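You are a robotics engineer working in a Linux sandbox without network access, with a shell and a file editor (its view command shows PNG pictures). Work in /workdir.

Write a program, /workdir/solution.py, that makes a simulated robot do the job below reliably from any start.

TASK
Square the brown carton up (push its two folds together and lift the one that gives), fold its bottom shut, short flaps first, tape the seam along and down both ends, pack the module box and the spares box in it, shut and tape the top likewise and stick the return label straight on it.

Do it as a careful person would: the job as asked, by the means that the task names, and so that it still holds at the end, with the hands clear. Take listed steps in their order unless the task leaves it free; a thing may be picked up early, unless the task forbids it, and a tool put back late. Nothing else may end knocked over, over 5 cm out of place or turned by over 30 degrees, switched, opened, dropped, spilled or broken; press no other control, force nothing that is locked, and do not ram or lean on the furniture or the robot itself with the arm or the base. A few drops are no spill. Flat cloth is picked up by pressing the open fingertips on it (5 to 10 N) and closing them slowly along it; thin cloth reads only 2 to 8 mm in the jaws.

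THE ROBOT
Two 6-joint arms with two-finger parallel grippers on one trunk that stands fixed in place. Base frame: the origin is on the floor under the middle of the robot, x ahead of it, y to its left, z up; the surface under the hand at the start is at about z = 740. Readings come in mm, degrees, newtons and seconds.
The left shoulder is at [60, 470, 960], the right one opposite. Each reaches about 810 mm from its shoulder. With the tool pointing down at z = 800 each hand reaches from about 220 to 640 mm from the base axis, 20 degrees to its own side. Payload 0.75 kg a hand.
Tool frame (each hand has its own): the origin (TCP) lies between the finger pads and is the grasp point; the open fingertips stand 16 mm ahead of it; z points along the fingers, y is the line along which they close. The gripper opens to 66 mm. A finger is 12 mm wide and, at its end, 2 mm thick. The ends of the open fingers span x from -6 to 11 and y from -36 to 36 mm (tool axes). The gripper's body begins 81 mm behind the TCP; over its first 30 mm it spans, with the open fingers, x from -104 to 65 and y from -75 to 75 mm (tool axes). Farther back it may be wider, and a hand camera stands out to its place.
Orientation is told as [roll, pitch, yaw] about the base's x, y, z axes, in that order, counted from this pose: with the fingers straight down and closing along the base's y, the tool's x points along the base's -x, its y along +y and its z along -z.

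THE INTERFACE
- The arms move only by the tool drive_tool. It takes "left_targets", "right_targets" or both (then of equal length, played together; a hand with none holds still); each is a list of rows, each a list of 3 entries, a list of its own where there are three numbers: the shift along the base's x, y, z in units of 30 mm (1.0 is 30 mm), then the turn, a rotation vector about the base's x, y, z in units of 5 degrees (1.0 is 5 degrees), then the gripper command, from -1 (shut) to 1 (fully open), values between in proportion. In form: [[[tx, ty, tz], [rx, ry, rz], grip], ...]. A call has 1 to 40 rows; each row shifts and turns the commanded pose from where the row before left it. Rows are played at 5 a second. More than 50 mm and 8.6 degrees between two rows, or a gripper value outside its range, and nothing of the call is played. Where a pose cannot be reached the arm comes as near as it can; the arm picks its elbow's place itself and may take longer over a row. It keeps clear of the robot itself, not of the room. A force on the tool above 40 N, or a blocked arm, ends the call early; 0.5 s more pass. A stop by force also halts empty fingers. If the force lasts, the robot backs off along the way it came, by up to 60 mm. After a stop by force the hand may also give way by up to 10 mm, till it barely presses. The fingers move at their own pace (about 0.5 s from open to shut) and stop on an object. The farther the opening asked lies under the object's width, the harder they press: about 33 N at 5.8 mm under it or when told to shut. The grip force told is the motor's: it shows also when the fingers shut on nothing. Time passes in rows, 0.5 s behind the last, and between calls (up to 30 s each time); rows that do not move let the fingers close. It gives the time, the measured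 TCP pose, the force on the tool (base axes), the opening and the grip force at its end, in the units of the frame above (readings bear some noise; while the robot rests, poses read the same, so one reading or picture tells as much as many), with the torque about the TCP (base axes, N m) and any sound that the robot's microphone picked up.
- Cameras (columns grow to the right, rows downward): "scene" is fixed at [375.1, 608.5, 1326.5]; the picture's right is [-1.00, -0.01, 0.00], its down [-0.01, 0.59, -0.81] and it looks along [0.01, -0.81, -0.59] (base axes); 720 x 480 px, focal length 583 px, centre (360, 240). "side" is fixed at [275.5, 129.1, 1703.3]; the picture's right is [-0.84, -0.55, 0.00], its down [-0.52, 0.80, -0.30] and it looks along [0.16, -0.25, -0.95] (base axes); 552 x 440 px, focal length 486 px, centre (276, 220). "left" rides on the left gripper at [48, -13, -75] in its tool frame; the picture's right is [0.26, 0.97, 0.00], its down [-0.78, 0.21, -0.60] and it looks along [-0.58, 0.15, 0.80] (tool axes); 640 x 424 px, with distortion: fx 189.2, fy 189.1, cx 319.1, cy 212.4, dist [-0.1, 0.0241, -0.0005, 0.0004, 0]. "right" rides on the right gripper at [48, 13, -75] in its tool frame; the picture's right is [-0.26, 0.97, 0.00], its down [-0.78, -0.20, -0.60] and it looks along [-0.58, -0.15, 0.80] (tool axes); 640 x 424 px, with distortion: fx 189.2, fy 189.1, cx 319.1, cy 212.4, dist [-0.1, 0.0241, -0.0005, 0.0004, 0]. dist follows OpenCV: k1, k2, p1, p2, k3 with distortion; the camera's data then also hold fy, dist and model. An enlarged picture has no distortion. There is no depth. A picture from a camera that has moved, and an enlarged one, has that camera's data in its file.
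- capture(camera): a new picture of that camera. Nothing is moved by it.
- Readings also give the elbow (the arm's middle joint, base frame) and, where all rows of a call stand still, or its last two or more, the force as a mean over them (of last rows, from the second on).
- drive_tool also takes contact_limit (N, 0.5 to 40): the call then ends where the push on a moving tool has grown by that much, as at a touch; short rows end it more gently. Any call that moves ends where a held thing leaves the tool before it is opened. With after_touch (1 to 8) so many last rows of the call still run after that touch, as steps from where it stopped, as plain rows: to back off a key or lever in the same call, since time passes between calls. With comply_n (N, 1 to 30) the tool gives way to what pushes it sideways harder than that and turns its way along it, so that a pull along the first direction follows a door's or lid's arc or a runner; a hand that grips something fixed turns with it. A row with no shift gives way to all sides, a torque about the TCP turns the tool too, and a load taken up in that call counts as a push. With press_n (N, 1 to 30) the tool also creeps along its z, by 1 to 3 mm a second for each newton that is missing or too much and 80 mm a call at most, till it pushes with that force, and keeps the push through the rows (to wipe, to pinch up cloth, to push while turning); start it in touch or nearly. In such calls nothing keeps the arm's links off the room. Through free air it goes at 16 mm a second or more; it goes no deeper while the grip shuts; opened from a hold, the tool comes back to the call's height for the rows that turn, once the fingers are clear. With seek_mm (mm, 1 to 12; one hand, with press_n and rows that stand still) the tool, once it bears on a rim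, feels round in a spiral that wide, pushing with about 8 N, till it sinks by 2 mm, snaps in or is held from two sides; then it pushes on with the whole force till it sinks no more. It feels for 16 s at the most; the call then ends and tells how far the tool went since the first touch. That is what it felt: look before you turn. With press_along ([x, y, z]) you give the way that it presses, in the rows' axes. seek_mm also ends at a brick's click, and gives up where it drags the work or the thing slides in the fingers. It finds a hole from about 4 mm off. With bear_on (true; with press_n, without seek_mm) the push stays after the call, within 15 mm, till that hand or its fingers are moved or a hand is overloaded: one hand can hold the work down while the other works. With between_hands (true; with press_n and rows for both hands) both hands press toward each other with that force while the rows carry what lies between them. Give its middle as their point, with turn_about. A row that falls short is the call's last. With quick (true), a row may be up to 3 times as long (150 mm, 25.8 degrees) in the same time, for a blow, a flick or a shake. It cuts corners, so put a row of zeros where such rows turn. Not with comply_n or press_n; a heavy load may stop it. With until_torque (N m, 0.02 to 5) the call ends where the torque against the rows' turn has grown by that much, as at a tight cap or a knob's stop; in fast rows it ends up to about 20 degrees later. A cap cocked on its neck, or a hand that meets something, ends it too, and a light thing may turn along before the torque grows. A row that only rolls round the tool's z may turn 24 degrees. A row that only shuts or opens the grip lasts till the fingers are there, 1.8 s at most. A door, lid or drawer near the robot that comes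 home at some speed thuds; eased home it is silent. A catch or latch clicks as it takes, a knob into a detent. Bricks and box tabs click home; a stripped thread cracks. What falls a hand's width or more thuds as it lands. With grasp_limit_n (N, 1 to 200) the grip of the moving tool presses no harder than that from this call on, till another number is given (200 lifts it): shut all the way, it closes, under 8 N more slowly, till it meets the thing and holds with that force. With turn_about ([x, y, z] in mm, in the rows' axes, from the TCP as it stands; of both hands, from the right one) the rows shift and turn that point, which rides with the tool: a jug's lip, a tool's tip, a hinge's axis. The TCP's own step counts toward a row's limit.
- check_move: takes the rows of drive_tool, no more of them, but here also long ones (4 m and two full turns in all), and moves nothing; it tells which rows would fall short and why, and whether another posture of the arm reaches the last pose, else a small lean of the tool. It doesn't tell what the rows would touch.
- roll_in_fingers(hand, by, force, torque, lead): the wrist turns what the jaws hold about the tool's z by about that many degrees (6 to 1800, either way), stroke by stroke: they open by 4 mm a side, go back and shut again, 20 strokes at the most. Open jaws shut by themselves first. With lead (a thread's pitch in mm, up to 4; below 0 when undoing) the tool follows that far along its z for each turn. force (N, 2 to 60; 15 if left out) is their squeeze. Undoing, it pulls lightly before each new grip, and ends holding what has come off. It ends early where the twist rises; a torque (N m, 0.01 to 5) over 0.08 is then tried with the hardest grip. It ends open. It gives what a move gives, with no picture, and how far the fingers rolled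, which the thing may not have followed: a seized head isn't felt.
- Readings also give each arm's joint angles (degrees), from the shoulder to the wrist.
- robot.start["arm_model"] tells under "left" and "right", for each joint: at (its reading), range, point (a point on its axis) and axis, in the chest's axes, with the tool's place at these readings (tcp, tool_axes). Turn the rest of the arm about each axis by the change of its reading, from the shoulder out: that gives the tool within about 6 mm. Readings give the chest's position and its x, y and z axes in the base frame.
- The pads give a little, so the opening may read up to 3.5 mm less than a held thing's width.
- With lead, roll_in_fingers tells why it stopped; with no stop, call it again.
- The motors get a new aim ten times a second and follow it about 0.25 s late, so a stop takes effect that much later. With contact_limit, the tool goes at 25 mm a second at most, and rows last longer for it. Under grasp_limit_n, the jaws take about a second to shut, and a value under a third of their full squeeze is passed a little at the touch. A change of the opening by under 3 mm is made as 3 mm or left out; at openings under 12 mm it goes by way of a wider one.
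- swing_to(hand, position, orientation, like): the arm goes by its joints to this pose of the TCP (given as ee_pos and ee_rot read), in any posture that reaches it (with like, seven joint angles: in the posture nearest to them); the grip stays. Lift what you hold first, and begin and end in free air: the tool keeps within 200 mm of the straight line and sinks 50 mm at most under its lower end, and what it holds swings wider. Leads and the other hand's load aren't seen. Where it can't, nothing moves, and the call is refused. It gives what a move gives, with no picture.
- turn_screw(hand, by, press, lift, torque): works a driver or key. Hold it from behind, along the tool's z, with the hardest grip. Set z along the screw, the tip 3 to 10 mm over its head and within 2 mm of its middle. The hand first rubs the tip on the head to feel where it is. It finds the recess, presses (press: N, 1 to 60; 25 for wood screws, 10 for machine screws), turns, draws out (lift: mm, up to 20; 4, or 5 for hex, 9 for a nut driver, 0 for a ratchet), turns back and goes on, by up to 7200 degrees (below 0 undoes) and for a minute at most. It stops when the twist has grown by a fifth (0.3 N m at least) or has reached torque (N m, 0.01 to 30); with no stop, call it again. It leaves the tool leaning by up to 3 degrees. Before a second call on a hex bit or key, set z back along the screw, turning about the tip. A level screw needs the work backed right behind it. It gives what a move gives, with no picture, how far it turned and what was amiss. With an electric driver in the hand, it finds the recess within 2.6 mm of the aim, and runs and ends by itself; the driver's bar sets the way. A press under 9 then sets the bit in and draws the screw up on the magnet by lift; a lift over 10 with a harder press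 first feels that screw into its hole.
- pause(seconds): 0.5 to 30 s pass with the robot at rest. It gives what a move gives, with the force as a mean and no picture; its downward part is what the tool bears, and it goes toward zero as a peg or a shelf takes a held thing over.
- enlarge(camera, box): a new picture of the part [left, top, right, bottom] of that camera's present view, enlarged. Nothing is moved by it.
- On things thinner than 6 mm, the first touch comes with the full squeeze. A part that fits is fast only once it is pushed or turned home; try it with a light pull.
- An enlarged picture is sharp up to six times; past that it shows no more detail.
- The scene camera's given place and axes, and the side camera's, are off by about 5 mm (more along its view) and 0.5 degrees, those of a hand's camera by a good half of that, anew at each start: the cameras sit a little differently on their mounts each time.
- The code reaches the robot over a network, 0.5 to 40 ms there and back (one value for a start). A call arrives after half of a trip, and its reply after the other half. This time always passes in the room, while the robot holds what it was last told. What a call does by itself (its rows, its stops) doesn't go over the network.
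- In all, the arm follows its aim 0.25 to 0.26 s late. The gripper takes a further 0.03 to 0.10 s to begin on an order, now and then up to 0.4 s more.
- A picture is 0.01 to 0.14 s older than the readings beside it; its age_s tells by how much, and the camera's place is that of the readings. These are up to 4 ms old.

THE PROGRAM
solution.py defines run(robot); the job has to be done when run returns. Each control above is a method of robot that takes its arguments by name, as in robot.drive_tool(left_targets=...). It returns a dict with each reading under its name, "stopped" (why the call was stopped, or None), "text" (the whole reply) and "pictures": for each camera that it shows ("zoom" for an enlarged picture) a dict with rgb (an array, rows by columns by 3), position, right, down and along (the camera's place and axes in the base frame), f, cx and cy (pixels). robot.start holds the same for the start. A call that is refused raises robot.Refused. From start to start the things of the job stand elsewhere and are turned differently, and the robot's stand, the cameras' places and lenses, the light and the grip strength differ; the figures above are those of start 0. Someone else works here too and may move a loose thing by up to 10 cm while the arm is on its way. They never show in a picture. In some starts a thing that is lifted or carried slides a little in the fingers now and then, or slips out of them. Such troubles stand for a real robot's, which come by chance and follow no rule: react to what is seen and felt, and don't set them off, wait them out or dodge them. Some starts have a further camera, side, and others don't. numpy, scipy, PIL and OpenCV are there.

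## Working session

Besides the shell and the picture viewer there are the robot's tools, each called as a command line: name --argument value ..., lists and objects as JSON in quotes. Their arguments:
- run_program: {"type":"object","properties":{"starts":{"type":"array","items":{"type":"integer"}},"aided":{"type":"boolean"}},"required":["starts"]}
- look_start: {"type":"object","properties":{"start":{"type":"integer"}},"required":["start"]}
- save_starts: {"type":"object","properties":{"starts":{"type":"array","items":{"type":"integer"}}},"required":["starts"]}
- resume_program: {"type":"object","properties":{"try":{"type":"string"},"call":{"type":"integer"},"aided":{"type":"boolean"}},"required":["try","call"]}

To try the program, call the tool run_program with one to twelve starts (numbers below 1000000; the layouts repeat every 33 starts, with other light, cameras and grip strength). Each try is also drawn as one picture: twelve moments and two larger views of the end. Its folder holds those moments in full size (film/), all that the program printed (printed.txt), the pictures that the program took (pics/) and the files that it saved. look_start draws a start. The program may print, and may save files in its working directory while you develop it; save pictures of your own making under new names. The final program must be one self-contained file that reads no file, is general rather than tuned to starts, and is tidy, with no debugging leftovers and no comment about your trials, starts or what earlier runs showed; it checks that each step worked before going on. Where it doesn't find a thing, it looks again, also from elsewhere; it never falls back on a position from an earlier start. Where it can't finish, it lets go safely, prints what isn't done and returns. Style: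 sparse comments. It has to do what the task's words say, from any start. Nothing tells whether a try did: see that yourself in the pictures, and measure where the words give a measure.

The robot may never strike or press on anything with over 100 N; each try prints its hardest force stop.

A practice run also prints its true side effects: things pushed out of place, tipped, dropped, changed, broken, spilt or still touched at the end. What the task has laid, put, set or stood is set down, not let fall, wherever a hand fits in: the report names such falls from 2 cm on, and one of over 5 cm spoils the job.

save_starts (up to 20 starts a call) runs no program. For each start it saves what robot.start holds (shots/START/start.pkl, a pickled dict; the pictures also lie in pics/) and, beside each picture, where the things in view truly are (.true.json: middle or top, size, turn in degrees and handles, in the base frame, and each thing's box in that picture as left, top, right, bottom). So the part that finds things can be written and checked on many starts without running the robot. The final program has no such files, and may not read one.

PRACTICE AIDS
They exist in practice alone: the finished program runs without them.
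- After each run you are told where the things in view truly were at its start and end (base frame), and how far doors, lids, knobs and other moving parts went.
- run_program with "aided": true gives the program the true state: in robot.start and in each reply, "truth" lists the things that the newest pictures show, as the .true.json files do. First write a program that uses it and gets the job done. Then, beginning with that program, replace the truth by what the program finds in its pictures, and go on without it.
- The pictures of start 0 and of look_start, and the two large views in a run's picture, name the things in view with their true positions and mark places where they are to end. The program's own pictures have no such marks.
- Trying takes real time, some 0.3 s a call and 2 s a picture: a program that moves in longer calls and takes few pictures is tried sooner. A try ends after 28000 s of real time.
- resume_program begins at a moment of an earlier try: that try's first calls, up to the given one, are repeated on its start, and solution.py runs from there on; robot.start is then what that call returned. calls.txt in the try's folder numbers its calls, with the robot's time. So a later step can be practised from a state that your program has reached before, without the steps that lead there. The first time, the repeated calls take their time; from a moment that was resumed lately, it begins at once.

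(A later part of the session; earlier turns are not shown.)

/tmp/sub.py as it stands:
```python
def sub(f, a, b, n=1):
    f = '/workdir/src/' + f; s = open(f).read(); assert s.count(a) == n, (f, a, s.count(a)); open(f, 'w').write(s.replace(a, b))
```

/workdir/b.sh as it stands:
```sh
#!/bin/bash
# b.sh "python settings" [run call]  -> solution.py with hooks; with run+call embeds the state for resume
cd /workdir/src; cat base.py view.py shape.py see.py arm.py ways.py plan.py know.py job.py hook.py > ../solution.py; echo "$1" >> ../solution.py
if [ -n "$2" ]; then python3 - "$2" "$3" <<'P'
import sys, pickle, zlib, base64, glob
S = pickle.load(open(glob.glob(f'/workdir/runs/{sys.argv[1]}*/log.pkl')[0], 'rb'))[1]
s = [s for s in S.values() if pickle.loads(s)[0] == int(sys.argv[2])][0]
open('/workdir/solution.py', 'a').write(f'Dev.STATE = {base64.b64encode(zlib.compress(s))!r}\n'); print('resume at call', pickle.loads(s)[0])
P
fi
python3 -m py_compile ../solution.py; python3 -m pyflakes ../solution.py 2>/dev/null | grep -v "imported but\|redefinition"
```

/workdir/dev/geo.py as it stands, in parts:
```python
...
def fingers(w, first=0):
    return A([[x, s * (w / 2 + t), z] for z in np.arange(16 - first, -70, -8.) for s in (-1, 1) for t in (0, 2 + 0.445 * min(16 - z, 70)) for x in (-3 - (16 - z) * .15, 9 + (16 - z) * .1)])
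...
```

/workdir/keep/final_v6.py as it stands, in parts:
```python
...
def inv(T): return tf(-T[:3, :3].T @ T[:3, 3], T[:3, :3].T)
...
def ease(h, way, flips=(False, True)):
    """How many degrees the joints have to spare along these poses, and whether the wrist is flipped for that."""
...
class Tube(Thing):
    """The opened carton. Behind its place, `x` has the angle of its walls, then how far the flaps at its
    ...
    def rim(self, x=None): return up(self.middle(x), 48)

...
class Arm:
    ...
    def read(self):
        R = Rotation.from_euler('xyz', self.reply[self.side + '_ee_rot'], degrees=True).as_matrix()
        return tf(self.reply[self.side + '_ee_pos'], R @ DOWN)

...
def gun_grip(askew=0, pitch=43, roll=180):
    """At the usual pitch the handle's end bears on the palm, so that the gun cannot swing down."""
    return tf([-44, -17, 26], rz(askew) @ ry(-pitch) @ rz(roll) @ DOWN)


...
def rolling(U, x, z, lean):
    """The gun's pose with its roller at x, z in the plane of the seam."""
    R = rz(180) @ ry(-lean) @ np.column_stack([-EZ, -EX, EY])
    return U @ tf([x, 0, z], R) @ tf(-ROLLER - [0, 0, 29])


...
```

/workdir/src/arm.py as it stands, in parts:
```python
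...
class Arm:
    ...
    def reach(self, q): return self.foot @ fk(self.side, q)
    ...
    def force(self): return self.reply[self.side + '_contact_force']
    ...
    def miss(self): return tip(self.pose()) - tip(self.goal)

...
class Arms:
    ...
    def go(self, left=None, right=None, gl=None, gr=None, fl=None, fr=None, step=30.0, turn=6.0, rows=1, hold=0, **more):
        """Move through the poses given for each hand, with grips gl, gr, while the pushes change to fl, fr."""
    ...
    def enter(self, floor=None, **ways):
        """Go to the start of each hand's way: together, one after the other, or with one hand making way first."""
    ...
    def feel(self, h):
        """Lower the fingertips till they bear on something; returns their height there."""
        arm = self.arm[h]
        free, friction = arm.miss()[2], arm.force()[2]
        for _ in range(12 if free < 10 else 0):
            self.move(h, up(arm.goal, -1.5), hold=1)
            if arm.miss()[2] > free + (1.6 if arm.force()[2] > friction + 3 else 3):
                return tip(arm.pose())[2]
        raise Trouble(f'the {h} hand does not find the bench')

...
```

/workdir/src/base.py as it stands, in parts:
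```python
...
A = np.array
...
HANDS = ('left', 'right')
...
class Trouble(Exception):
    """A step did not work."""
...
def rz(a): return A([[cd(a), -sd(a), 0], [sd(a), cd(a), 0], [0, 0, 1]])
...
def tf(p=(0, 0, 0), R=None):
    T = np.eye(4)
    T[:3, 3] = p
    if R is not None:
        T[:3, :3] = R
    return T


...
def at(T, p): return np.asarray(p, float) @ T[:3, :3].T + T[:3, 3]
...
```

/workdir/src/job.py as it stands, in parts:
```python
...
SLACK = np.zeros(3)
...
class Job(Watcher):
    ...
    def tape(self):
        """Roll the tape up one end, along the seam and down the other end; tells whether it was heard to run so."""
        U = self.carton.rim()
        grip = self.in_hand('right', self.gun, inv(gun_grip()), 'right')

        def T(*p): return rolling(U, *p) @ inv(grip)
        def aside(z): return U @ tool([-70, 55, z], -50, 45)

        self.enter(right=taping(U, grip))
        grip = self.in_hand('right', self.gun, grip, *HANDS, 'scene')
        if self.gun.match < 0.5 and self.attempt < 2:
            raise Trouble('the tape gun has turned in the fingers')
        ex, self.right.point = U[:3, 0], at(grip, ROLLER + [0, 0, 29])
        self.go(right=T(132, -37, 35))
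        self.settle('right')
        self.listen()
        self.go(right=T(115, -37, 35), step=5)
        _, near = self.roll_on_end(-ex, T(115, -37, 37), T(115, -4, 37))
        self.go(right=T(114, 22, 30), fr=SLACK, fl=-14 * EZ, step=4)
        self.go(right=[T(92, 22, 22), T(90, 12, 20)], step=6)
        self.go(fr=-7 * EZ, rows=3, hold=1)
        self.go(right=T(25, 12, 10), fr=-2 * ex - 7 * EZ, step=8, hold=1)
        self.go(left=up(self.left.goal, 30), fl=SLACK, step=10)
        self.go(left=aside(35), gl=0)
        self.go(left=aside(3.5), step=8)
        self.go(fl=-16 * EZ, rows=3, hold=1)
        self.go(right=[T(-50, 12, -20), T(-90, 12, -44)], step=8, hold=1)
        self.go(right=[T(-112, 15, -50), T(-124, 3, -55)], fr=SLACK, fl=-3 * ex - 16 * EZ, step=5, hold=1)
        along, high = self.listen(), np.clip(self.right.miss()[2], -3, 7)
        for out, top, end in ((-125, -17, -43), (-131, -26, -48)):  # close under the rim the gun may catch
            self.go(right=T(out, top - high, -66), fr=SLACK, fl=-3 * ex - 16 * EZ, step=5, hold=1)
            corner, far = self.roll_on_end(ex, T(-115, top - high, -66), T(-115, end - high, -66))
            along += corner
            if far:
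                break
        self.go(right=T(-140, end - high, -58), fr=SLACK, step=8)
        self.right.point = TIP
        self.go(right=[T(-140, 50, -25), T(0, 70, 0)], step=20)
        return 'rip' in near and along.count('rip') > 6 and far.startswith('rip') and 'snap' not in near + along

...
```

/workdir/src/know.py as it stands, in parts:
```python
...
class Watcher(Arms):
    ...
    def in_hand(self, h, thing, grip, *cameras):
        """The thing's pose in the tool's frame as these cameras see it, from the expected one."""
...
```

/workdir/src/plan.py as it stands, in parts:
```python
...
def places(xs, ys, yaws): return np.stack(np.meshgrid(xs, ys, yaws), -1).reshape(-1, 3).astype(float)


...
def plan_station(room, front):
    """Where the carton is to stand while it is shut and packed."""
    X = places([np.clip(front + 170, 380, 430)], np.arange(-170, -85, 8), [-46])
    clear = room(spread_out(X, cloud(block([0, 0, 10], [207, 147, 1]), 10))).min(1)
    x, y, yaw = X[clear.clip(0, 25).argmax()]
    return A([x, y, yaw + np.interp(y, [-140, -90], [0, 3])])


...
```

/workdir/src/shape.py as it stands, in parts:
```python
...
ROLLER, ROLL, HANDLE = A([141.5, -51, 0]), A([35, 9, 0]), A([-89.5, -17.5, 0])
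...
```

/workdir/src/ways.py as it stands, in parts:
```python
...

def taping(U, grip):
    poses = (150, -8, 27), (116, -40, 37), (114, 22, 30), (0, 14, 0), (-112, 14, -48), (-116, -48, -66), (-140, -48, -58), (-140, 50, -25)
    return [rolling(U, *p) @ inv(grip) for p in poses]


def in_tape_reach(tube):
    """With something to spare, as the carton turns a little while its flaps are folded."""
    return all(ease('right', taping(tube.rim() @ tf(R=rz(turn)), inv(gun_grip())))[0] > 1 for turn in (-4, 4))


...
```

```bash
cd /workdir; for r in 154_start248 154_start242; do echo == $r; awk 'NR>=27 && NR<=135 {printf "%s:%s%s ", $1, substr($4,1,1), ($4=="capture"?"":"@"$2)}' runs/$r/calls.txt; echo; done; cat runs/154_start242/printed.txt; W=150 ./L 155_start248 27 115 | cut -c1-140
```

```text
== 154_start248
27:d@75.3 28:d@79.3 29:d@86.1 30:c 31:c 32:c 33:d@88.4 34:d@89.6 35:c 36:c 37:c 38:d@91.9 39:d@94.0 40:d@96.2 41:d@99.7 42:c 43:c 44:d@101.3 45:d@103.2 46:d@104.8 47:d@106.3 48:d@107.7 49:d@108.6 50:d@112.6 51:c 52:c 53:c 54:d@114.6 55:d@119.2 56:d@124.6 57:c 58:c 59:c 60:d@127.3 61:d@128.8 62:d@129.9 63:d@131.0 64:d@132.0 65:d@135.1 66:d@136.3 67:d@140.1 68:c 69:c 70:c 71:d@146.9 72:d@153.9 73:c 74:c 75:c 76:d@156.2 77:d@157.4 78:d@158.3 79:d@159.2 80:d@160.2 81:c 82:c 83:c 84:d@162.9 85:d@163.8 86:d@164.8 87:d@165.7 88:d@166.6 89:d@167.6 90:d@168.3 91:d@169.2 92:d@170.2 93:d@171.1 94:d@172.1 95:d@173.4 96:d@174.3 97:d@175.3 98:d@176.2 99:d@177.3 100:d@178.7 101:d@180.6 102:d@184.4 103:d@185.7 104:d@187.0 105:d@188.0 106:d@189.7 107:d@191.4 108:d@197.4 109:c 110:c 111:c 112:d@204.3 113:d@211.3 114:d@217.7 115:c 116:c 117:c 118:d@219.9 119:d@221.0 120:d@222.0 121:c 122:c 123:c 124:d@224.2 125:d@226.6 126:d@228.8 127:d@231.7 128:c 129:c 130:d@233.3 131:d@234.2 132:d@236.2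 133:d@237.7 134:d@239.2 135:d@240.6 
== 154_start242
27:d@77.9 28:d@84.2 29:c 30:c 31:c 32:d@86.7 33:d@88.0 34:d@89.2 35:d@90.3 36:d@91.2 37:d@93.2 38:d@94.3 39:d@97.9 40:c 41:c 42:c 43:d@103.9 44:d@108.3 45:c 46:c 47:c 48:d@110.7 49:d@112.4 50:d@113.3 51:d@114.3 52:c 53:c 54:c 55:d@117.4 56:d@118.3 57:d@119.2 58:d@120.2 59:d@121.1 60:d@122.1 61:d@122.8 62:d@123.7 63:d@124.7 64:d@125.6 65:d@126.5 66:d@127.5 67:d@129.3 68:d@131.0 69:d@136.2 70:c 71:c 72:c 73:d@142.4 74:d@146.8 75:c 76:c 77:c 78:d@149.1 79:d@150.7 80:d@151.9 81:d@152.8 82:c 83:c 84:c 85:d@155.5 86:d@156.5 87:d@157.4 88:d@158.3 89:d@159.1 90:d@160.0 91:d@161.0 92:d@161.9 93:d@163.2 94:d@164.3 95:d@165.2 96:d@166.2 97:d@167.3 98:d@168.6 99:d@170.6 100:d@174.3 101:d@176.7 102:d@182.2 103:d@183.6 104:d@185.9 105:d@190.4 106:d@192.2 107:d@195.1 108:d@196.3 109:d@197.4 110:d@203.4 111:c 112:c 113:c 114:d@210.2 115:d@215.1 116:d@220.1 117:c 118:c 119:c 120:d@222.9 121:d@224.4 122:d@225.4 123:d@226.3 124:c 125:c 126:c 127:d@230.6 128:d@232.3 129:d@237.5 130:d@238.8 131:d@240.3 132:d@242.7 133:d@250.1 134:d@254.9 135:c 
Trouble with squaring the carton up: stopped in row 2 (right hand): the force on the tool passed its limit at 46 N (the readings are from after the stop); the commanded pose is now the measured one
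Trouble with packing the spares box: the spares box has moved
[27] carry:1569 l [360 58 975] e[0 -1 3] 1d F[4 -6 1] o
[28] grasp:1525 l [432 165 829] e[0 -1 0] F[1 -2 5] o
[29] grasp:1525 r [408 48 953] e[-4 1 0] F[-8 -13 -1] o
[32] SEE module box [446 167 -178] m0.97 s162 err [-2 3 0] z755 t0
[33] grasp:1525 l [430 167 826] e[-1 1 -3] F[7 -6 1] o
[34] grasp:1526 l [432 167 783] e[1 1 1] F[2 -2 4] o
[37] SEE module box [446 167 -178] m0.97 s148 err [-2 3 0] z755 t0
[38] grasp:1529 l [431 167 754] e[1 1 0] F[1 -2 3] o
[39] grasp:1532 l [432 168 754] e[1 1 0] F[2 -2 7] w50.9
[40] lift:1541 l [430 168 826] e[0 1 -3] F[0 0 -9] w50.9
[41] carry:1574 l [425 391 868] e[0 1 -1] F[13 -3 -4] w50.9
[43] HELD module box m0.95 [0.8 0.2 2 ] [0 -1.1 0.2] err [-3 3 -2] yaw 0 tilt 0
[44] carry:1580 l [425 390 868] e[-1 1 -1] F[-10 2 -2] w50.9
[45] set_do:1546 l [425 391 774] e[0 1 0] F[2 0 3] w50.9
[46] set_do:1548 l [425 391 755] e[0 1 -1] F[2 -1 4] w50.9
[47] set_do:1551 l [425 391 755] e[-1 1 -1] F[-1 1 2] o
[48] set_do:1554 l [425 390 814] e[0 1 -2] F[0 0 -7] o
[49] carry:1584 l [425 391 867] e[0 1 -2] F[-1 0 -6] o
[50] park:1612 l [318 417 954] e[1 1 1] F[8 0 2] o | r [336 166 932] e[-5 1 -1] 1d F[2 2 4] o
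[53] SEE module box [440 391 180] m0.95 s92 err [-2 3 0] z755 t0
[54] drag:1623 l [316 417 953] e[-1 1 0] F[2 -1 0] | r [337 166 931] e[-4 1 -2] F[-3 -6 2]
[55] drag:1624 r [444 -159 821] e[-1 -1 -2] F[9 8 -6]
[56] drag:1624 l [410 60 822] e[0 0 0] F[-8 10 0]
[59] SEE carton flat [432 17 -86] m0.76 s82 err [-1 3 0] z740 a2 up1.00
[60] drag:1624 l [410 59 822] e[0 -1 0] F[1 -2 2] | r [443 -160 822] e[-1 -2 -1] F[4 2 -5]
[61] drag:1625 l [408 60 766] e[-2 0 0] F[-1 0 4] | r [444 -157 768] e[0 0 1] F[2 2 3]
[62] drag:1626 l [408 60 753] e[-2 0 1] F[2 -2 4] | r [443 -157 755] e[-1 1 2] F[1 3 4]
[63] drag:1627 l [407 61 750] e[-2 0 -2] F[-3 2 6] | r [443 -158 753] e[-1 0 0] F[1 1 9]
[64] drag:1629 l [407 61 750] e[-2 0 0] F[5 -6 11] | r [443 -158 753] e[-1 0 0] F[3 0 8]
[65] drag:1630 l [358 107 750] e[-2 2 0] 1d F[9 -8 2] | r [378 -116 754] e[-2 -1 0] F[9 6 0]
[66] drag:1631 l [355 107 807] e[-2 1 -3] 1d F[0 1 -7] | r [375 -114 812] e[-3 1 -2] 1d F[0 -1 -6]
[67] review:1468 l [310 94 943] e[-1 0 -1] F[6 -9 -1] | r [306 -111 945] e[-2 1 1] 1d F[5 9 0]
[70] SEE carton lying [382 59 -90 2 0 0 0 0] m0.97 s237 err [0 3 0 0 0 0 0 0] z740 a2 up1.00 of [196, 196, 237, 48, 23, 13]
[71] square:1656 l [310 95 943] e[-1 0 -1] F[5 -7 -1] | r [306 -111 945] e[-3 1 1] 1d F[4 6 -2]
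[72] square:1657 l [357 180 829] e[0 1 -1] F[1 -1 3] | r [356 -204 829] e[-2 -1 -1] F[2 0 2]
[75] SEE carton flat [383 58 -90] m0.96 s180 err [0 3 0] z740 a2 up1.00
[76] square:1657 l [357 178 828] e[-1 0 -2] F[-7 3 2] | r [356 -204 828] e[-1 0 -2] F[7 5 -3]
[76] MARK touch_folds
[77] touch_:1671 l [358 168 768] e[-1 0 0] F[-6 4 5] | r [356 -198 761] e[-2 -2 -1] F[-3 -3 5]
[78] touch_:1672 r [358 -195 762] e[1 1 0] F[-6 -4 4]
[79] touch_:1672 r [358 -195 762] e[1 1 0] F[-4 -4 3]
[80] touch_:1672 r [355 -197 760] e[-2 -1 -2] F[4 2 2]
[83] SEE carton flat [381 56 -89] m0.84 s105 err [-2 1 1] z740 a2 up1.00
[84] touch_:1674 l [358 167 744] e[0 0 -1] F[-6 4 5] | r [355 -197 745] e[-2 -1 0] F[-3 -2 5]
[85] touch_:1675 l [358 167 743] e[0 0 0] F[-6 3 5]
[86] touch_:1675 l [358 167 742] e[0 0 0] F[-6 3 4]
[87] touch_:1675 l [358 167 740] e[0 0 0] F[-6 4 7]
[88] touch_:1675 l [359 167 740] e[0 0 1] F[-10 8 13]
[89] touch_:1676 l [359 167 740] e[0 0 0] F[-5 6 17]
[90] touch_:1677 r [355 -196 744] e[-2 -1 0] F[-3 -3 3]
[91] touch_:1677 r [355 -196 743] e[-2 -1 1] F[-2 -3 5]
[92] touch_:1677 r [355 -196 741] e[-2 -1 0] F[-4 -3 5]
[93] touch_:1677 r [355 -196 740] e[-2 0 1] F[-6 -5 9]
[94] touch_:1677 r [355 -196 740] e[-2 0 2] F[-9 -9 13]
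[95] touch_:1681 r [354 -192 747] e[-3 0 -1] 1d F[-2 -2 -3]
[96] touch_:1682 r [358 -191 748] e[1 1 1] F[-2 -2 -3]
[97] touch_:1682 r [358 -191 748] e[1 1 1] F[7 4 -3]
[98] touch_:1682 r [356 -193 747] e[-1 -1 0] F[1 2 -4]
[99] touch_:1683 r [357 -188 747] e[0 -1 0] F[-6 -5 6]
[100] touch_:1685 r [358 -177 747] e[1 -1 0] F[-6 -6 4]
[101] push_f:1693 l [360 167 740] e[1 0 1] F[-4 11 14] | r [358 -173 747] e[1 3 1] F[-3 -12 2]
[102] push_f:1695 r [355 -162 799] e[-2 2 0] 1d F[6 -2 -6]
[103] lift_f:1708 l [360 167 740] e[2 0 1] F[-3 10 14] | r [354 -141 832] e[-3 4 1] 1d F[6 -4 -3]
[104] lift_f:1709 l [360 167 740] e[2 0 0] 1d F[-2 8 9] | r [355 -23 884] e[-3 0 0] 1d F[-9 -17 9]
[105] lift_f:1710 r [355 -22 884] e[-2 1 0] F[-6 -12 22]
[106] lift_f:1711 l [357 270 929] e[-1 2 0] F[0 0 -7]
[107] lift_f:1712 r [366 55 844] e[8 -10 0] 1d F[-8 -18 23]
[108] lift_f:1716 r [360 23 867] e[3 -1 -5] 1d F[10 12 -3]
[109] lift_f:1717 r [360 -40 884] e[2 0 -2] F[9 9 0]
[110] lift_f:1718 r [359 -42 896] e[2 -1 -3] 1d F[0 2 -7]
[111] lift_f:1719 r [361 -92 957] e[3 -1 -1] 1d F[8 7 -3]
[112] review:1468 l [304 152 1012] e[-3 1 0] F[1 -1 -5] | r [316 -54 1011] e[-1 1 0] F[0 -1 -6]
[115] SEE carton lying [371 61 -92 85 0 0 0 0] m0.92 s215 err [0 3 0 0 0 0 0 0] z740 a85 up1.00 of [214, 7, 10, 14, 214, 16]
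[115] STEP 2 standing it on end
```

```bash
cd /workdir; cat > solution.py <<'E'
def run(robot):
    r = robot.start
    print({k: v for k, v in r.items() if any(w in k for w in ('ee_pos', 'contact_force', 'stopped', 'width', 'joint a'))})
    for c in ('left', 'right', 'scene'):
        robot.capture(camera=c)
E
sed -n 60,70p runs/154_start242/calls.txt; sed -n 98,109p runs/154_start248/calls.txt; W=150 ./L 155_start242 90 148 | cut -c1-140
```

```text
60 122.1 s drive_tool
61 122.8 s drive_tool
62 123.7 s drive_tool
63 124.7 s drive_tool
64 125.6 s drive_tool
65 126.5 s drive_tool
66 127.5 s drive_tool
67 129.3 s drive_tool
68 131.0 s drive_tool
69 136.2 s drive_tool
70 136.2 s capture
98 176.2 s drive_tool
99 177.3 s drive_tool
100 178.7 s drive_tool
101 180.6 s drive_tool
102 184.4 s drive_tool
103 185.7 s drive_tool
104 187.0 s drive_tool
105 188.0 s drive_tool
106 189.7 s drive_tool
107 191.4 s drive_tool
108 197.4 s drive_tool
109 197.5 s capture
[90] drag:1624 l [302 58 819] e[1 0 -2] F[-5 10 1] | r [363 -243 824] e[1 -1 2] F[6 4 -1]
[91] drag:1625 l [302 58 764] e[0 0 -1] F[2 -2 3] | r [360 -245 765] e[-2 -3 -1] 1d F[1 1 4]
[92] drag:1626 l [302 57 752] e[0 0 1] F[0 -1 9] | r [360 -245 753] e[-2 -3 1] F[-3 -2 16]
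[93] drag:1627 l [302 57 751] e[0 0 0] F[-3 5 13] | r [360 -245 753] e[-2 -3 1] F[-2 -1 21]
[94] drag:1629 l [302 57 751] e[0 0 0] F[-3 4 14] | r [360 -245 753] e[-2 -3 0] F[-3 2 8]
[95] drag:1630 l [338 10 751] e[0 1 0] 1d F[-9 12 8] | r [407 -290 753] e[1 -2 0] F[-9 -2 9]
[96] drag:1631 l [339 13 808] e[1 3 -3] 1d F[0 1 -7] | r [409 -292 812] e[2 -1 -1] F[0 0 -7]
[97] review:1468 l [319 -51 939] e[-2 2 -5] 1d F[0 -1 -6] | r [286 -253 946] e[0 -1 2] F[6 5 -1]
[100] SEE carton lying [401 -97 -110 2 0 0 0 0] m0.97 s179 err [-4 0 0 0 0 0 0 0] z740 a2 up1.00 of [140, 140, 179, 27, 12, 11]
[101] square:1656 l [318 -53 942] e[-2 1 -2] 1d F[3 -6 -4] | r [285 -254 945] e[-1 -2 1] F[5 5 0]
[102] square:1657 l [419 27 831] e[2 3 1] 1d F[-12 7 3] | r [287 -340 828] e[-1 -5 -2] 1d F[1 1 4]
[105] SEE carton flat [398 -100 -110] m0.95 s122 err [-7 -2 0] z740 a2 up1.00
[106] square:1657 l [416 23 832] e[0 1 2] 1d F[-12 8 2] | r [286 -341 831] e[1 -3 1] F[6 1 -2]
[106] MARK touch_folds
[107] touch_:1671 l [414 14 769] e[1 2 1] 1d F[-10 9 5] | r [283 -336 760] e[-5 -6 -2] 1d F[-2 -2 4]
[108] touch_:1672 l [411 10 767] e[-1 -2 -1] F[12 -9 -7] | r [287 -329 761] e[-1 1 -1] F[-5 -2 4]
[109] touch_:1672 l [411 14 764] e[-2 1 -4] 1d F[14 -9 -8] | r [292 -327 765] e[4 3 3] 1d F[5 0 -5]
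[110] touch_:1672 l [414 12 768] e[1 0 0] F[-2 1 -6] | r [289 -331 762] e[1 -1 0] F[0 1 2]
[113] SEE carton flat [400 -99 -108] m0.86 s76 err [-5 -1 2] z740 a2 up1.00
[114] touch_:1674 l [416 10 750] e[4 -1 5] 1d F[-8 8 6] | r [288 -332 743] e[0 -2 -2] F[-2 -1 4]
[115] touch_:1675 l [416 11 748] e[4 -1 4] 1d F[-9 8 5]
[116] touch_:1675 l [416 10 745] e[4 -1 3] 1d F[-10 8 6]
[117] touch_:1675 l [416 10 743] e[4 -1 3] 1d F[-7 8 5]
[118] touch_:1675 l [416 10 743] e[4 -1 4] 1d F[-10 9 7]
[119] touch_:1675 l [416 10 743] e[4 -2 5] 1d F[-12 10 8]
[120] touch_:1675 l [417 10 743] e[5 -2 7] 1d F[-9 10 10]
[121] touch_:1676 l [416 10 743] e[4 -1 1] 1d F[13 -10 -2]
[122] touch_:1677 r [288 -331 742] e[0 -1 -2] F[-3 -1 4]
[123] touch_:1677 r [287 -331 740] e[-1 -1 -2] F[-5 -2 8]
[124] touch_:1677 r [288 -331 740] e[0 -1 0] F[-8 -6 17]
[125] touch_:1677 r [288 -331 740] e[0 -1 1] 1d F[-12 -9 27]
[126] touch_:1681 r [287 -328 745] e[-2 -2 -2] 1d F[-1 -2 -3]
[127] touch_:1682 r [290 -325 749] e[1 1 2] F[1 0 -5]
[128] touch_:1682 r [291 -325 748] e[2 1 1] F[0 -1 3]
[129] touch_:1682 r [287 -327 744] e[-3 -1 -3] 1d F[-3 1 3]
[130] touch_:1683 r [288 -322 745] e[-3 -1 -2] 1d F[-5 -2 3]
[131] touch_:1685 r [292 -311 747] e[-3 0 -2] 1d F[0 -1 -4]
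[132] push_f:1693 l [416 12 743] e[3 1 1] 1d F[13 0 0] | r [294 -306 750] e[-1 5 0] 1d F[-4 -7 -2]
[133] push_f:1695 r [299 -298 803] e[0 2 0] 1d F[3 -9 -5]
[134] push_f:1698 l [418 15 743] e[6 4 1] 1d F[11 5 0] | r [299 -296 805] e[0 4 3] 2d F[1 -10 -3]
[135] push_f:1698 l [413 12 743] e[1 0 1] F[6 10 2] | r [297 -292 806] e[-2 8 4] 2d F[-4 -12 -5]
[136] lift_f:1708 l [410 10 743] e[-2 -1 0] F[0 8 4] | r [306 -277 836] e[1 6 2] 1d F[3 -4 -2]
[137] lift_f:1709 l [413 12 743] e[1 1 1] 1d F[4 4 1] | r [342 -164 883] e[-5 3 -4] 1d F[-7 -11 5]
[138] lift_f:1710 r [343 -164 882] e[-4 4 -5] 1d F[-8 -9 20]
[139] lift_f:1711 l [447 107 927] e[0 1 -5] 1d F[0 -1 -7]
[140] lift_f:1712 r [368 -85 842] e[-9 1 -5] 2d F[-10 -14 27]
[141] lift_f:1716 r [358 -118 870] e[-6 5 -5] 1d F[8 6 -3]
[142] lift_f:1717 r [340 -179 886] e[-1 4 -3] 1d F[7 4 -3]
[143] lift_f:1718 r [341 -180 899] e[-1 3 -2] F[1 1 -6]
[144] lift_f:1719 r [323 -227 961] e[-1 3 0] 1d F[8 4 -1]
[145] review:1468 l [329 6 1007] e[-4 3 -4] 1d F[4 -5 -2] | r [313 -194 1008] e[1 3 -3] F[-4 -6 -5]
[148] SEE carton lying [391 -83 -114 84 0 0 0 0] m0.80 s135 err [-4 1 0 0 0 0 0 0] z740 a84 up1.00 of [135, 2, 13, 14, 135, 14]
[148] STEP 2 standing it on end
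```

resume_program --try "154_start242" --call 67

```text
start 242: the program ran to its end; ended at 129 s after 3 calls; force stops 1, the hardest at 46 N; side effects: none; picture: runs/156_start242/film.png
truly, at the start (base frame, mm): brown carton middle [365.0, -53.0, 742.0], turned -112.0 degrees; module box middle [317.0, 171.0, 755.0], turned -43.0 degrees; brown carton inside top [326.0, -37.0, 813.0], turned -112.0 degrees; spares box middle [332.0, 355.0, 756.0], turned -7.0 degrees; return label middle [472.0, 250.0, 815.0], turned -82.0 degrees; brown carton left bottom flap middle [302.0, 5.0, 748.0], turned to 0.0 degrees (shut 90.0, open 0.0); brown carton front bottom flap middle [287.0, -21.0, 742.0], turned to 0.0 degrees (shut 90.0, open 0.0); brown carton left wall middle [376.0, -25.0, 748.0], turned to 2.0 degrees (shut 90.0, open 0.0); label feeder middle [505.0, 255.0, 777.0], turned -82.0 degrees; brown carton back bottom flap middle [235.0, -151.0, 751.0], turned to 0.0 degrees (shut 90.0, open 0.0); brown carton back wall middle [313.0, -182.0, 751.0], turned to 178.0 degrees (shut 90.0, open 0.0); brown carton left top flap middle [451.0, -55.0, 748.0], turned to 0.0 degrees (shut 90.0, open 0.0); brown carton front top flap middle [443.0, -84.0, 742.0], turned to 0.0 degrees (shut 90.0, open 0.0); brown carton back top flap middle [391.0, -214.0, 751.0], turned to 0.0 degrees (shut 90.0, open 0.0); guide pin middle [390.0, 460.0, 753.0], turned -87.0 degrees; power socket middle [325.0, 460.0, 749.0], turned 3.0 degrees
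truly, at the end (base frame, mm): brown carton middle [405.0, -109.0, 742.0], turned -111.0 degrees; module box middle [317.0, 171.0, 755.0], turned -43.0 degrees; brown carton inside top [366.0, -94.0, 814.0], turned -111.0 degrees; spares box middle [332.0, 355.0, 756.0], turned -7.0 degrees; return label middle [472.0, 250.0, 815.0], turned -82.0 degrees; brown carton right wall middle [345.0, -268.0, 744.0], turned to 2.0 degrees (shut 90.0, open 0.0); brown carton left wall middle [416.0, -80.0, 748.0], turned to 2.0 degrees (shut 90.0, open 0.0); brown carton right bottom flap middle [270.0, -239.0, 744.0], turned to -0.0 degrees (shut 90.0, open 0.0); brown carton left bottom flap middle [341.0, -52.0, 748.0], turned to 0.4 degrees (shut 90.0, open 0.0); brown carton back wall middle [356.0, -239.0, 751.0], turned to 178.0 degrees (shut 90.0, open 0.0); brown carton back bottom flap middle [277.0, -210.0, 751.0], turned to 0.0 degrees (shut 90.0, open 0.0); brown carton front bottom flap middle [327.0, -79.0, 742.0], turned to -0.0 degrees (shut 90.0, open 0.0); brown carton left top flap middle [491.0, -109.0, 748.0], turned to 0.0 degrees (shut 90.0, open 0.0); brown carton back top flap middle [434.0, -269.0, 750.0], turned to 0.5 degrees (shut 90.0, open 0.0); brown carton front top flap middle [484.0, -138.0, 742.0], turned to 0.0 degrees (shut 90.0, open 0.0); label feeder middle [505.0, 255.0, 777.0], turned -82.0 degrees
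truly, parts that move: brown carton left bottom flap turns from 90 (shut) to 0 (open) degrees: 0 at the start, 0 to 0.5 on the way, 0.4 at the end; brown carton front bottom flap turns from 90 (shut) to 0 (open) degrees: 0 at the start, -0.1 to 0 on the way, -0 at the end; brown carton left wall turns from 90 (shut) to 0 (open) degrees: 2 at the start, 2 to 2 on the way, 2 at the end; brown carton back bottom flap turns from 90 (shut) to 0 (open) degrees: 0 at the start, 0 to 0 on the way, 0 at the end; brown carton back wall turns from 90 (shut) to 0 (open) degrees: 178 at the start, 178 to 178 on the way, 178 at the end; brown carton left top flap turns from 90 (shut) to 0 (open) degrees: 0 at the start, 0 to 0 on the way, 0 at the end; brown carton front top flap turns from 90 (shut) to 0 (open) degrees: 0 at the start, 0 to 0 on the way, 0 at the end; brown carton back top flap turns from 90 (shut) to 0 (open) degrees: 0 at the start, 0 to 0.6 on the way, 0.5 at the end
{'stopped': None, 'left_ee_pos': [424.1, 6.6, 798.0], 'left_contact_force': [12.5, -10.4, -8.8], 'left_gripper_width': 0.0, 'left_joint angles': [38.6, 52.2, 0.0, 69.8, 55.1, 55.6, -11.3], 'right_ee_pos': [283.9, -351.8, 754.4], 'right_contact_force': [-0.7, 1.4, 1.8], 'right_gripper_width': 0.0, 'right_joint angles': [11.9, 16.6, 0.0, 153.9, 106.9, 21.4, -74.2]}
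```

resume_program --try "154_start242" --call 66

```text
start 242: the program ran to its end; ended at 128 s after 3 calls; force stops 1, the hardest at 46 N; side effects: none; picture: runs/157_start242/film.png
truly, at the start (base frame, mm): brown carton middle [365.0, -53.0, 742.0], turned -112.0 degrees; module box middle [317.0, 171.0, 755.0], turned -43.0 degrees; brown carton inside top [326.0, -37.0, 813.0], turned -112.0 degrees; spares box middle [332.0, 355.0, 756.0], turned -7.0 degrees; return label middle [472.0, 250.0, 815.0], turned -82.0 degrees; brown carton left bottom flap middle [302.0, 5.0, 748.0], turned to 0.0 degrees (shut 90.0, open 0.0); brown carton front bottom flap middle [287.0, -21.0, 742.0], turned to 0.0 degrees (shut 90.0, open 0.0); brown carton left wall middle [376.0, -25.0, 748.0], turned to 2.0 degrees (shut 90.0, open 0.0); label feeder middle [505.0, 255.0, 777.0], turned -82.0 degrees; brown carton back bottom flap middle [235.0, -151.0, 751.0], turned to 0.0 degrees (shut 90.0, open 0.0); brown carton back wall middle [313.0, -182.0, 751.0], turned to 178.0 degrees (shut 90.0, open 0.0); brown carton left top flap middle [451.0, -55.0, 748.0], turned to 0.0 degrees (shut 90.0, open 0.0); brown carton front top flap middle [443.0, -84.0, 742.0], turned to 0.0 degrees (shut 90.0, open 0.0); brown carton back top flap middle [391.0, -214.0, 751.0], turned to 0.0 degrees (shut 90.0, open 0.0); guide pin middle [390.0, 460.0, 753.0], turned -87.0 degrees; power socket middle [325.0, 460.0, 749.0], turned 3.0 degrees
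truly, at the end (base frame, mm): brown carton middle [405.0, -109.0, 742.0], turned -111.0 degrees; module box middle [317.0, 171.0, 755.0], turned -43.0 degrees; brown carton inside top [366.0, -94.0, 814.0], turned -111.0 degrees; spares box middle [332.0, 355.0, 756.0], turned -7.0 degrees; return label middle [472.0, 250.0, 815.0], turned -82.0 degrees; brown carton left wall middle [416.0, -80.0, 748.0], turned to 2.0 degrees (shut 90.0, open 0.0); brown carton right wall middle [345.0, -268.0, 744.0], turned to 2.0 degrees (shut 90.0, open 0.0); brown carton left bottom flap middle [341.0, -52.0, 748.0], turned to 0.4 degrees (shut 90.0, open 0.0); brown carton right bottom flap middle [270.0, -239.0, 744.0], turned to -0.0 degrees (shut 90.0, open 0.0); brown carton back wall middle [356.0, -239.0, 751.0], turned to 178.0 degrees (shut 90.0, open 0.0); brown carton front bottom flap middle [327.0, -79.0, 742.0], turned to -0.0 degrees (shut 90.0, open 0.0); brown carton left top flap middle [491.0, -109.0, 748.0], turned to 0.0 degrees (shut 90.0, open 0.0); brown carton back bottom flap middle [277.0, -210.0, 751.0], turned to 0.0 degrees (shut 90.0, open 0.0); brown carton front top flap middle [484.0, -138.0, 742.0], turned to 0.0 degrees (shut 90.0, open 0.0); brown carton back top flap middle [434.0, -269.0, 750.0], turned to 0.5 degrees (shut 90.0, open 0.0); label feeder middle [505.0, 255.0, 777.0], turned -82.0 degrees
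truly, parts that move: brown carton left bottom flap turns from 90 (shut) to 0 (open) degrees: 0 at the start, 0 to 0.5 on the way, 0.4 at the end; brown carton front bottom flap turns from 90 (shut) to 0 (open) degrees: 0 at the start, -0.1 to 0 on the way, -0 at the end; brown carton left wall turns from 90 (shut) to 0 (open) degrees: 2 at the start, 2 to 2 on the way, 2 at the end; brown carton back bottom flap turns from 90 (shut) to 0 (open) degrees: 0 at the start, 0 to 0 on the way, 0 at the end; brown carton back wall turns from 90 (shut) to 0 (open) degrees: 178 at the start, 178 to 178 on the way, 178 at the end; brown carton left top flap turns from 90 (shut) to 0 (open) degrees: 0 at the start, 0 to 0 on the way, 0 at the end; brown carton front top flap turns from 90 (shut) to 0 (open) degrees: 0 at the start, 0 to 0 on the way, 0 at the end; brown carton back top flap turns from 90 (shut) to 0 (open) degrees: 0 at the start, 0 to 0.6 on the way, 0.5 at the end
{'stopped': 'stopped in row 2 (right hand): the force on the tool passed its limit at 46 N (the readings are from after the stop); the commanded pose is now the measured one', 'left_ee_pos': [423.9, 6.2, 754.7], 'left_contact_force': [-1.3, 1.8, 0.5], 'left_gripper_width': 0.0, 'left_joint angles': [38.6, 57.4, 0.0, 68.8, 57.9, 53.1, -16.2], 'right_ee_pos': [284.2, -351.6, 754.6], 'right_contact_force': [-0.5, 1.5, 1.8], 'right_gripper_width': 0.0, 'right_joint angles': [11.9, 16.6, 0.0, 153.9, 107.0, 21.4, -74.3], 'stopped in row 2 (right hand)': 'the force on the tool passed its limit at 46 N (the readings are from after the stop); the commanded pose is now the measured one'}
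```

```bash
cd /workdir; cat > /tmp/k7.py <<'E'
import re,glob,numpy as np,itertools
out=[]
for f in sorted(glob.glob('/workdir/runs/1[2-5]*/log.txt')):
    L=[l for l in open(f) if ' touch_:' in l]
    def parse(part):
        m=re.search(r'([lr]) \[(\S+) (\S+) (\S+)\] e\[(\S+) (\S+) (\S+)\] \S+ F\[(\S+) (\S+) (\S+)\]',part); return m and (m[1],float(m[4]),float(m[7]),float(m[10]))
    groups=[list(g) for k,g in itertools.groupby(L,key=lambda l:l.split()[1])]
    for i,g in enumerate(groups):
        if '|' in g[0] and len(g)==1 and i+3<len(groups) and all(p and p[1]<752 for p in map(parse,g[0].split('|'))):
            a,b=map(parse,g[0].split('|'))
            for first,seq in ((a,groups[i+1]),(b,groups[i+3])):
                s=[parse(l) for l in seq]
                if all(p and p[0]==first[0] for p in s): out.append((f.split('/')[-2],first,s))
print(len(out))
fin=np.array([s[-1][3] for _,_,s in out]); print('final force',np.percentile(fin,[0,10,50,90,98,100]))
for r,first,s in out:
    rise=[p[3]-first[3] for p in s]
    if max(rise[:-1]+[0])>=9 or s[-1][3]>22: print(r,first,[p[1:] for p in s])
E
python3 /tmp/k7.py | cut -c1-220
```

```text
116
final force [ 4.   8.  12.  23.5 25.7 28. ]
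126_start30 ('r', 745.0, -0.0, 5.0) [(743.0, -0.0, 4.0), (742.0, 0.0, 5.0), (739.0, -1.0, 5.0), (739.0, 0.0, 11.0), (739.0, 2.0, 24.0)]
126_start30 ('r', 743.0, -2.0, 6.0) [(742.0, -2.0, 6.0), (741.0, -1.0, 5.0), (739.0, -2.0, 5.0), (739.0, -0.0, 15.0), (739.0, 1.0, 24.0)]
126_start30 ('r', 745.0, 0.0, 5.0) [(743.0, -0.0, 4.0), (742.0, 0.0, 4.0), (740.0, -0.0, 3.0), (739.0, -0.0, 10.0), (739.0, 1.0, 18.0), (739.0, 3.0, 24.0)]
127_start58 ('r', 745.0, 0.0, 5.0) [(744.0, 1.0, 3.0), (742.0, -0.0, 4.0), (741.0, 0.0, 6.0), (741.0, 2.0, 16.0), (741.0, 3.0, 24.0)]
127_start84 ('r', 743.0, -2.0, 6.0) [(742.0, -1.0, 5.0), (741.0, -1.0, 4.0), (740.0, -0.0, 8.0), (740.0, 1.0, 24.0)]
127_start84 ('r', 745.0, -0.0, 5.0) [(743.0, -0.0, 5.0), (742.0, -0.0, 5.0), (740.0, -0.0, 6.0), (740.0, 1.0, 17.0), (740.0, 2.0, 24.0)]
131_start44 ('r', 744.0, -1.0, 5.0) [(743.0, -1.0, 5.0), (743.0, 1.0, 5.0), (741.0, 0.0, 17.0), (741.0, 2.0, 26.0)]
133_start51 ('r', 745.0, 0.0, 5.0) [(743.0, -1.0, 5.0), (742.0, -0.0, 5.0), (741.0, 0.0, 4.0), (740.0, 1.0, 15.0), (740.0, 2.0, 24.0)]
133_start60 ('r', 744.0, -1.0, 4.0) [(743.0, -1.0, 4.0), (741.0, -1.0, 5.0), (740.0, -0.0, 4.0), (739.0, 0.0, 16.0), (739.0, 2.0, 28.0)]
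133_start72 ('r', 745.0, 0.0, 4.0) [(743.0, -0.0, 6.0), (742.0, 0.0, 4.0), (740.0, -0.0, 5.0), (740.0, 1.0, 4.0), (739.0, 2.0, 15.0), (739.0, 3.0, 23.0)]
133_start77 ('r', 743.0, -2.0, 4.0) [(743.0, -1.0, 5.0), (741.0, -1.0, 5.0), (740.0, -0.0, 12.0), (740.0, 1.0, 24.0)]
139_start143 ('r', 745.0, 0.0, 3.0) [(744.0, 0.0, 3.0), (743.0, 1.0, 4.0), (741.0, 0.0, 4.0), (740.0, 1.0, 14.0), (740.0, 2.0, 25.0)]
139_start151 ('r', 744.0, -1.0, 5.0) [(742.0, -1.0, 4.0), (741.0, -1.0, 6.0), (741.0, 0.0, 18.0), (741.0, 2.0, 19.0)]
155_start242 ('r', 743.0, -2.0, 4.0) [(742.0, -2.0, 4.0), (740.0, -2.0, 8.0), (740.0, -0.0, 17.0), (740.0, 1.0, 27.0)]
```

resume_program --try "154_start248" --call 105

```text
start 248: the program ran to its end; ended at 188 s after 3 calls; force stops 1, the hardest at 40 N; side effects: rc carton is still touched; picture: runs/158_start248/film.png
truly, at the start (base frame, mm): brown carton middle [433.0, 14.0, 742.0], turned -86.0 degrees; module box middle [448.0, 164.0, 755.0], turned -178.0 degrees; brown carton inside top [391.0, 11.0, 813.0], turned -86.0 degrees; spares box middle [479.0, 275.0, 756.0], turned -153.0 degrees; return label middle [582.0, 251.0, 815.0], turned -87.0 degrees; guide pin middle [440.0, 510.0, 753.0], turned -87.0 degrees; label feeder middle [615.0, 252.0, 777.0], turned -87.0 degrees; guide pin middle [500.0, 510.0, 753.0], turned -95.0 degrees; power socket middle [375.0, 510.0, 749.0], turned 3.0 degrees; brown carton back bottom flap middle [359.0, -132.0, 751.0], turned to 0.0 degrees (shut 90.0, open 0.0); magnet foot middle [435.0, 565.0, 750.0], turned -88.0 degrees; brown carton front bottom flap middle [350.0, 8.0, 742.0], turned to 0.0 degrees (shut 90.0, open 0.0); magnet foot middle [495.0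, 565.0, 750.0], turned -86.0 degrees; brown carton left bottom flap middle [352.0, 38.0, 748.0], turned to 0.0 degrees (shut 90.0, open 0.0); capacitor middle [370.0, 565.0, 753.0], turned -95.0 degrees; brown carton right bottom flap middle [365.0, -161.0, 744.0], turned to -0.0 degrees (shut 90.0, open 0.0)
truly, at the end (base frame, mm): brown carton middle [386.0, 67.0, 742.0], turned -91.0 degrees; module box middle [442.0, 387.0, 755.0], turned 180.0 degrees; brown carton inside top [344.0, 67.0, 814.0], turned -91.0 degrees; spares box middle [479.0, 275.0, 756.0], turned -153.0 degrees; return label middle [582.0, 251.0, 815.0], turned -87.0 degrees; brown carton left wall middle [387.0, 97.0, 748.0], turned to 2.0 degrees (shut 90.0, open 0.0); brown carton left bottom flap middle [307.0, 98.0, 748.0], turned to -0.2 degrees (shut 90.0, open 0.0); brown carton right wall middle [384.0, -103.0, 744.0], turned to 2.0 degrees (shut 90.0, open 0.0); brown carton right bottom flap middle [305.0, -102.0, 744.0], turned to 0.3 degrees (shut 90.0, open 0.0); brown carton back wall middle [385.0, -73.0, 751.0], turned to 178.0 degrees (shut 90.0, open 0.0); brown carton front bottom flap middle [302.0, 68.0, 742.0], turned to 0.6 degrees (shut 90.0, open 0.0); brown carton back bottom flap middle [301.0, -72.0, 750.0], turned to 0.1 degrees (shut 90.0, open 0.0); brown carton left top flap middle [467.0, 96.0, 749.0], turned to -0.6 degrees (shut 90.0, open 0.0); brown carton front top flap middle [470.0, 66.0, 743.0], turned to 0.7 degrees (shut 90.0, open 0.0); blue tape gun middle [428.0, -306.0, 769.0], turned 10.0 degrees; brown carton back top flap middle [469.0, -74.0, 751.0], turned to 0.2 degrees (shut 90.0, open 0.0)
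truly, parts that move: brown carton back bottom flap turns from 90 (shut) to 0 (open) degrees: 0 at the start, 0 to 0.2 on the way, 0.1 at the end; brown carton front bottom flap turns from 90 (shut) to 0 (open) degrees: 0 at the start, 0 to 0.6 on the way, 0.6 at the end; brown carton left bottom flap turns from 90 (shut) to 0 (open) degrees: 0 at the start, -0.2 to 0 on the way, -0.2 at the end; brown carton right bottom flap turns from 90 (shut) to 0 (open) degrees: -0 at the start, -0.3 to 0.3 on the way, 0.3 at the end; brown carton back wall turns from 90 (shut) to 0 (open) degrees: 178 at the start, 178 to 178 on the way, 178 at the end; brown carton right top flap turns from 90 (shut) to 0 (open) degrees: -0 at the start, -0.2 to -0 on the way, -0.2 at the end; brown carton back top flap turns from 90 (shut) to 0 (open) degrees: 0 at the start, 0 to 0.2 on the way, 0.2 at the end; brown carton left wall turns from 90 (shut) to 0 (open) degrees: 2 at the start, 2 to 2 on the way, 2 at the end
{'stopped': 'stopped in row 2 (left hand): the force on the tool passed its limit at 40 N (the readings are from after the stop); the commanded pose is now the measured one', 'left_ee_pos': [357.8, 178.0, 751.4], 'left_contact_force': [-0.8, -0.6, 0.9], 'left_gripper_width': 0.0, 'left_joint angles': [27.1, 34.8, 0.0, 122.4, 90.6, 38.3, -60.7], 'right_ee_pos': [347.2, -173.6, 807.1], 'right_contact_force': [-2.7, -1.3, 0.9], 'right_gripper_width': 0.0, 'right_joint angles': [30.1, 23.4, 0.0, 122.9, 70.9, 36.6, -38.8], 'stopped in row 2 (left hand)': 'the force on the tool passed its limit at 40 N (the readings are from after the stop); the commanded pose is now the measured one'}
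```

```bash
cd /workdir; cp keep/final_v6.py solution.py; cat > /tmp/k8.py <<'E'
exec(open('/workdir/dev/st.py').read())
for x in ([405,-90,-46],[405,-90,-49],[380,-114,-46],[380,-114,-50],[380,-114,-53]):
  for pitch in (52,56):
    U=Tube('upright',x).rim(); g=inv(gun_grip(0,pitch))
    print(x,pitch,[round(ease('right',[rolling(U,*p)@inv(g) for p in ((0,14,0),(-112,15,max(lean,-50)),(-124,3,max(lean,-55)),(-125,-22,lean),(-115,-48,lean),(-140,-48,lean+8))])[0]) for lean in (-66,-63,-60,-57,-54)])
E
python3 /tmp/k8.py; grep -n "66" keep/*.md notes* 2>/dev/null | head; ls keep; grep -c "MARK tape" runs/155*/log.txt; grep "MARK tape" runs/155*/log.txt runs/153*/log.txt
```

```text
[405, -90, -46] 52 [-1, 5, 9, 13, 17]
[405, -90, -46] 56 [-99, -99, 1, 8, 13]
[405, -90, -49] 52 [-99, -99, -99, 4, 10]
[405, -90, -49] 56 [-99, -99, -99, -99, -99]
[380, -114, -46] 52 [10, 14, 17, 20, 23]
[380, -114, -46] 56 [5, 10, 13, 17, 21]
[380, -114, -50] 52 [-99, 4, 9, 13, 17]
[380, -114, -50] 56 [-99, -99, -99, 8, 13]
[380, -114, -53] 52 [-99, -99, -99, 4, 10]
[380, -114, -53] 56 [-99, -99, -99, -99, -99]
final_v1.py
final_v2.py
final_v3.py
final_v4.py
final_v5.py
final_v6.py
runs/155_start242/log.txt:2
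runs/155_start248/log.txt:3
runs/155_start242/log.txt:[249] MARK tape
runs/155_start242/log.txt:[562] MARK tape
runs/155_start248/log.txt:[245] MARK tape
runs/155_start248/log.txt:[552] MARK tape
runs/155_start248/log.txt:[630] MARK tape
runs/153_start237/log.txt:[255] MARK tape
```

```bash
cd /workdir/src; PYTHONPATH=/tmp python3 - <<'E'
from sub import sub
sub('arm.py', '''            if arm.miss()[2] > free + (1.6 if arm.force()[2] > friction + 3 else 3):
''', '''            lag, push = arm.miss()[2] - free, arm.force()[2] - friction
            if lag > 3 or push > 10 or lag > 1.6 and push > 3:
''')
sub('plan.py', '''    X = places([np.clip(front + 170, 380, 430)], np.arange(-170, -85, 8), [-46])''', '''    X = places(np.clip(front + A([170, 150, 135]), 380, 430), np.arange(-170, -85, 8), [-46])''')
sub('plan.py', '''np.interp(y, [-140, -90], [0, 3])''', '''np.interp(y, [-140, -90], [0, 5])''')
sub('ways.py', '''def taping(U, grip):
    poses = (150, -8, 27), (116, -40, 37), (114, 22, 30), (0, 14, 0), (-112, 14, -48), (-116, -48, -66), (-140, -48, -58), (-140, 50, -25)
    return [rolling(U, *p) @ inv(grip) for p in poses]


def in_tape_reach(tube):
    """With something to spare, as the carton turns a little while its flaps are folded."""
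    return all(ease('right', taping(tube.rim() @ tf(R=rz(turn)), inv(gun_grip())))[0] > 1 for turn in (-4, 4))
''', '''def taping(U, grip, lean=-66):
    near = (150, -8, 27), (116, -40, 37), (114, 22, 30), (0, 14, 0)
    far = (-124, 3, -55), (-126, -24, lean), (-116, -48, lean), (-140, -48, lean + 8), (-140, 50, -25)
    return [rolling(U, *p) @ inv(grip) for p in near + far]


def far_lean(U, grip):
    """The gun leans less at the far end where the arm is short of reach."""
    return next((lean for lean in (-66, -63, -60) if ease('right', taping(U, grip, lean)[4:])[0] > 5), -57)


def in_tape_reach(tube):
    """With something to spare, as the carton turns a little while its flaps are folded, and the gun in the fingers."""
    return all(ease('right', taping(tube.rim() @ tf(R=rz(turn)), inv(gun_grip(0, pitch))))[0] > 1
               for turn, pitch in ((-4, 43), (4, 43), (-2, 52), (2, 52)))
''')
sub('job.py', '''        self.enter(right=taping(U, grip))
        grip = self.in_hand('right', self.gun, grip, *HANDS, 'scene')
        if self.gun.match < 0.5 and self.attempt < 2:
            raise Trouble('the tape gun has turned in the fingers')
        ex, self.right.point = U[:3, 0], at(grip, ROLLER + [0, 0, 29])
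''', '''        self.enter(right=taping(U, grip, far_lean(U, grip)))
        grip = self.in_hand('right', self.gun, grip, *HANDS, 'scene')
        if self.gun.match < 0.5 and self.attempt < 2:
            raise Trouble('the tape gun has turned in the fingers')
        ex, lean, self.right.point = U[:3, 0], far_lean(U, grip), at(grip, ROLLER + [0, 0, 29])
''')
sub('job.py', '''            self.go(right=T(out, top - high, -66), fr=SLACK''', '''            self.go(right=T(out, top - high, lean), fr=SLACK''')
sub('job.py', '''T(-115, top - high, -66), T(-115, end - high, -66))''', '''T(-115, top - high, lean), T(-115, end - high, lean))''')
sub('job.py', '''T(-140, end - high, -58)''', '''T(-140, end - high, lean + 8)''')
E
cd /workdir; ./b.sh "Dev.first0=0; Dev.last=8; Dev.tries=1
def far_lean(U, grip): return -57
def both(job):
    watch_tape(job); job.carton = Tube(job.carton.state, job.carton.x, 90, [90] * 4, taped=True); job.ends_taped()
Dev.instead=both" 155_start248 552
```

```text
resume at call 552
```

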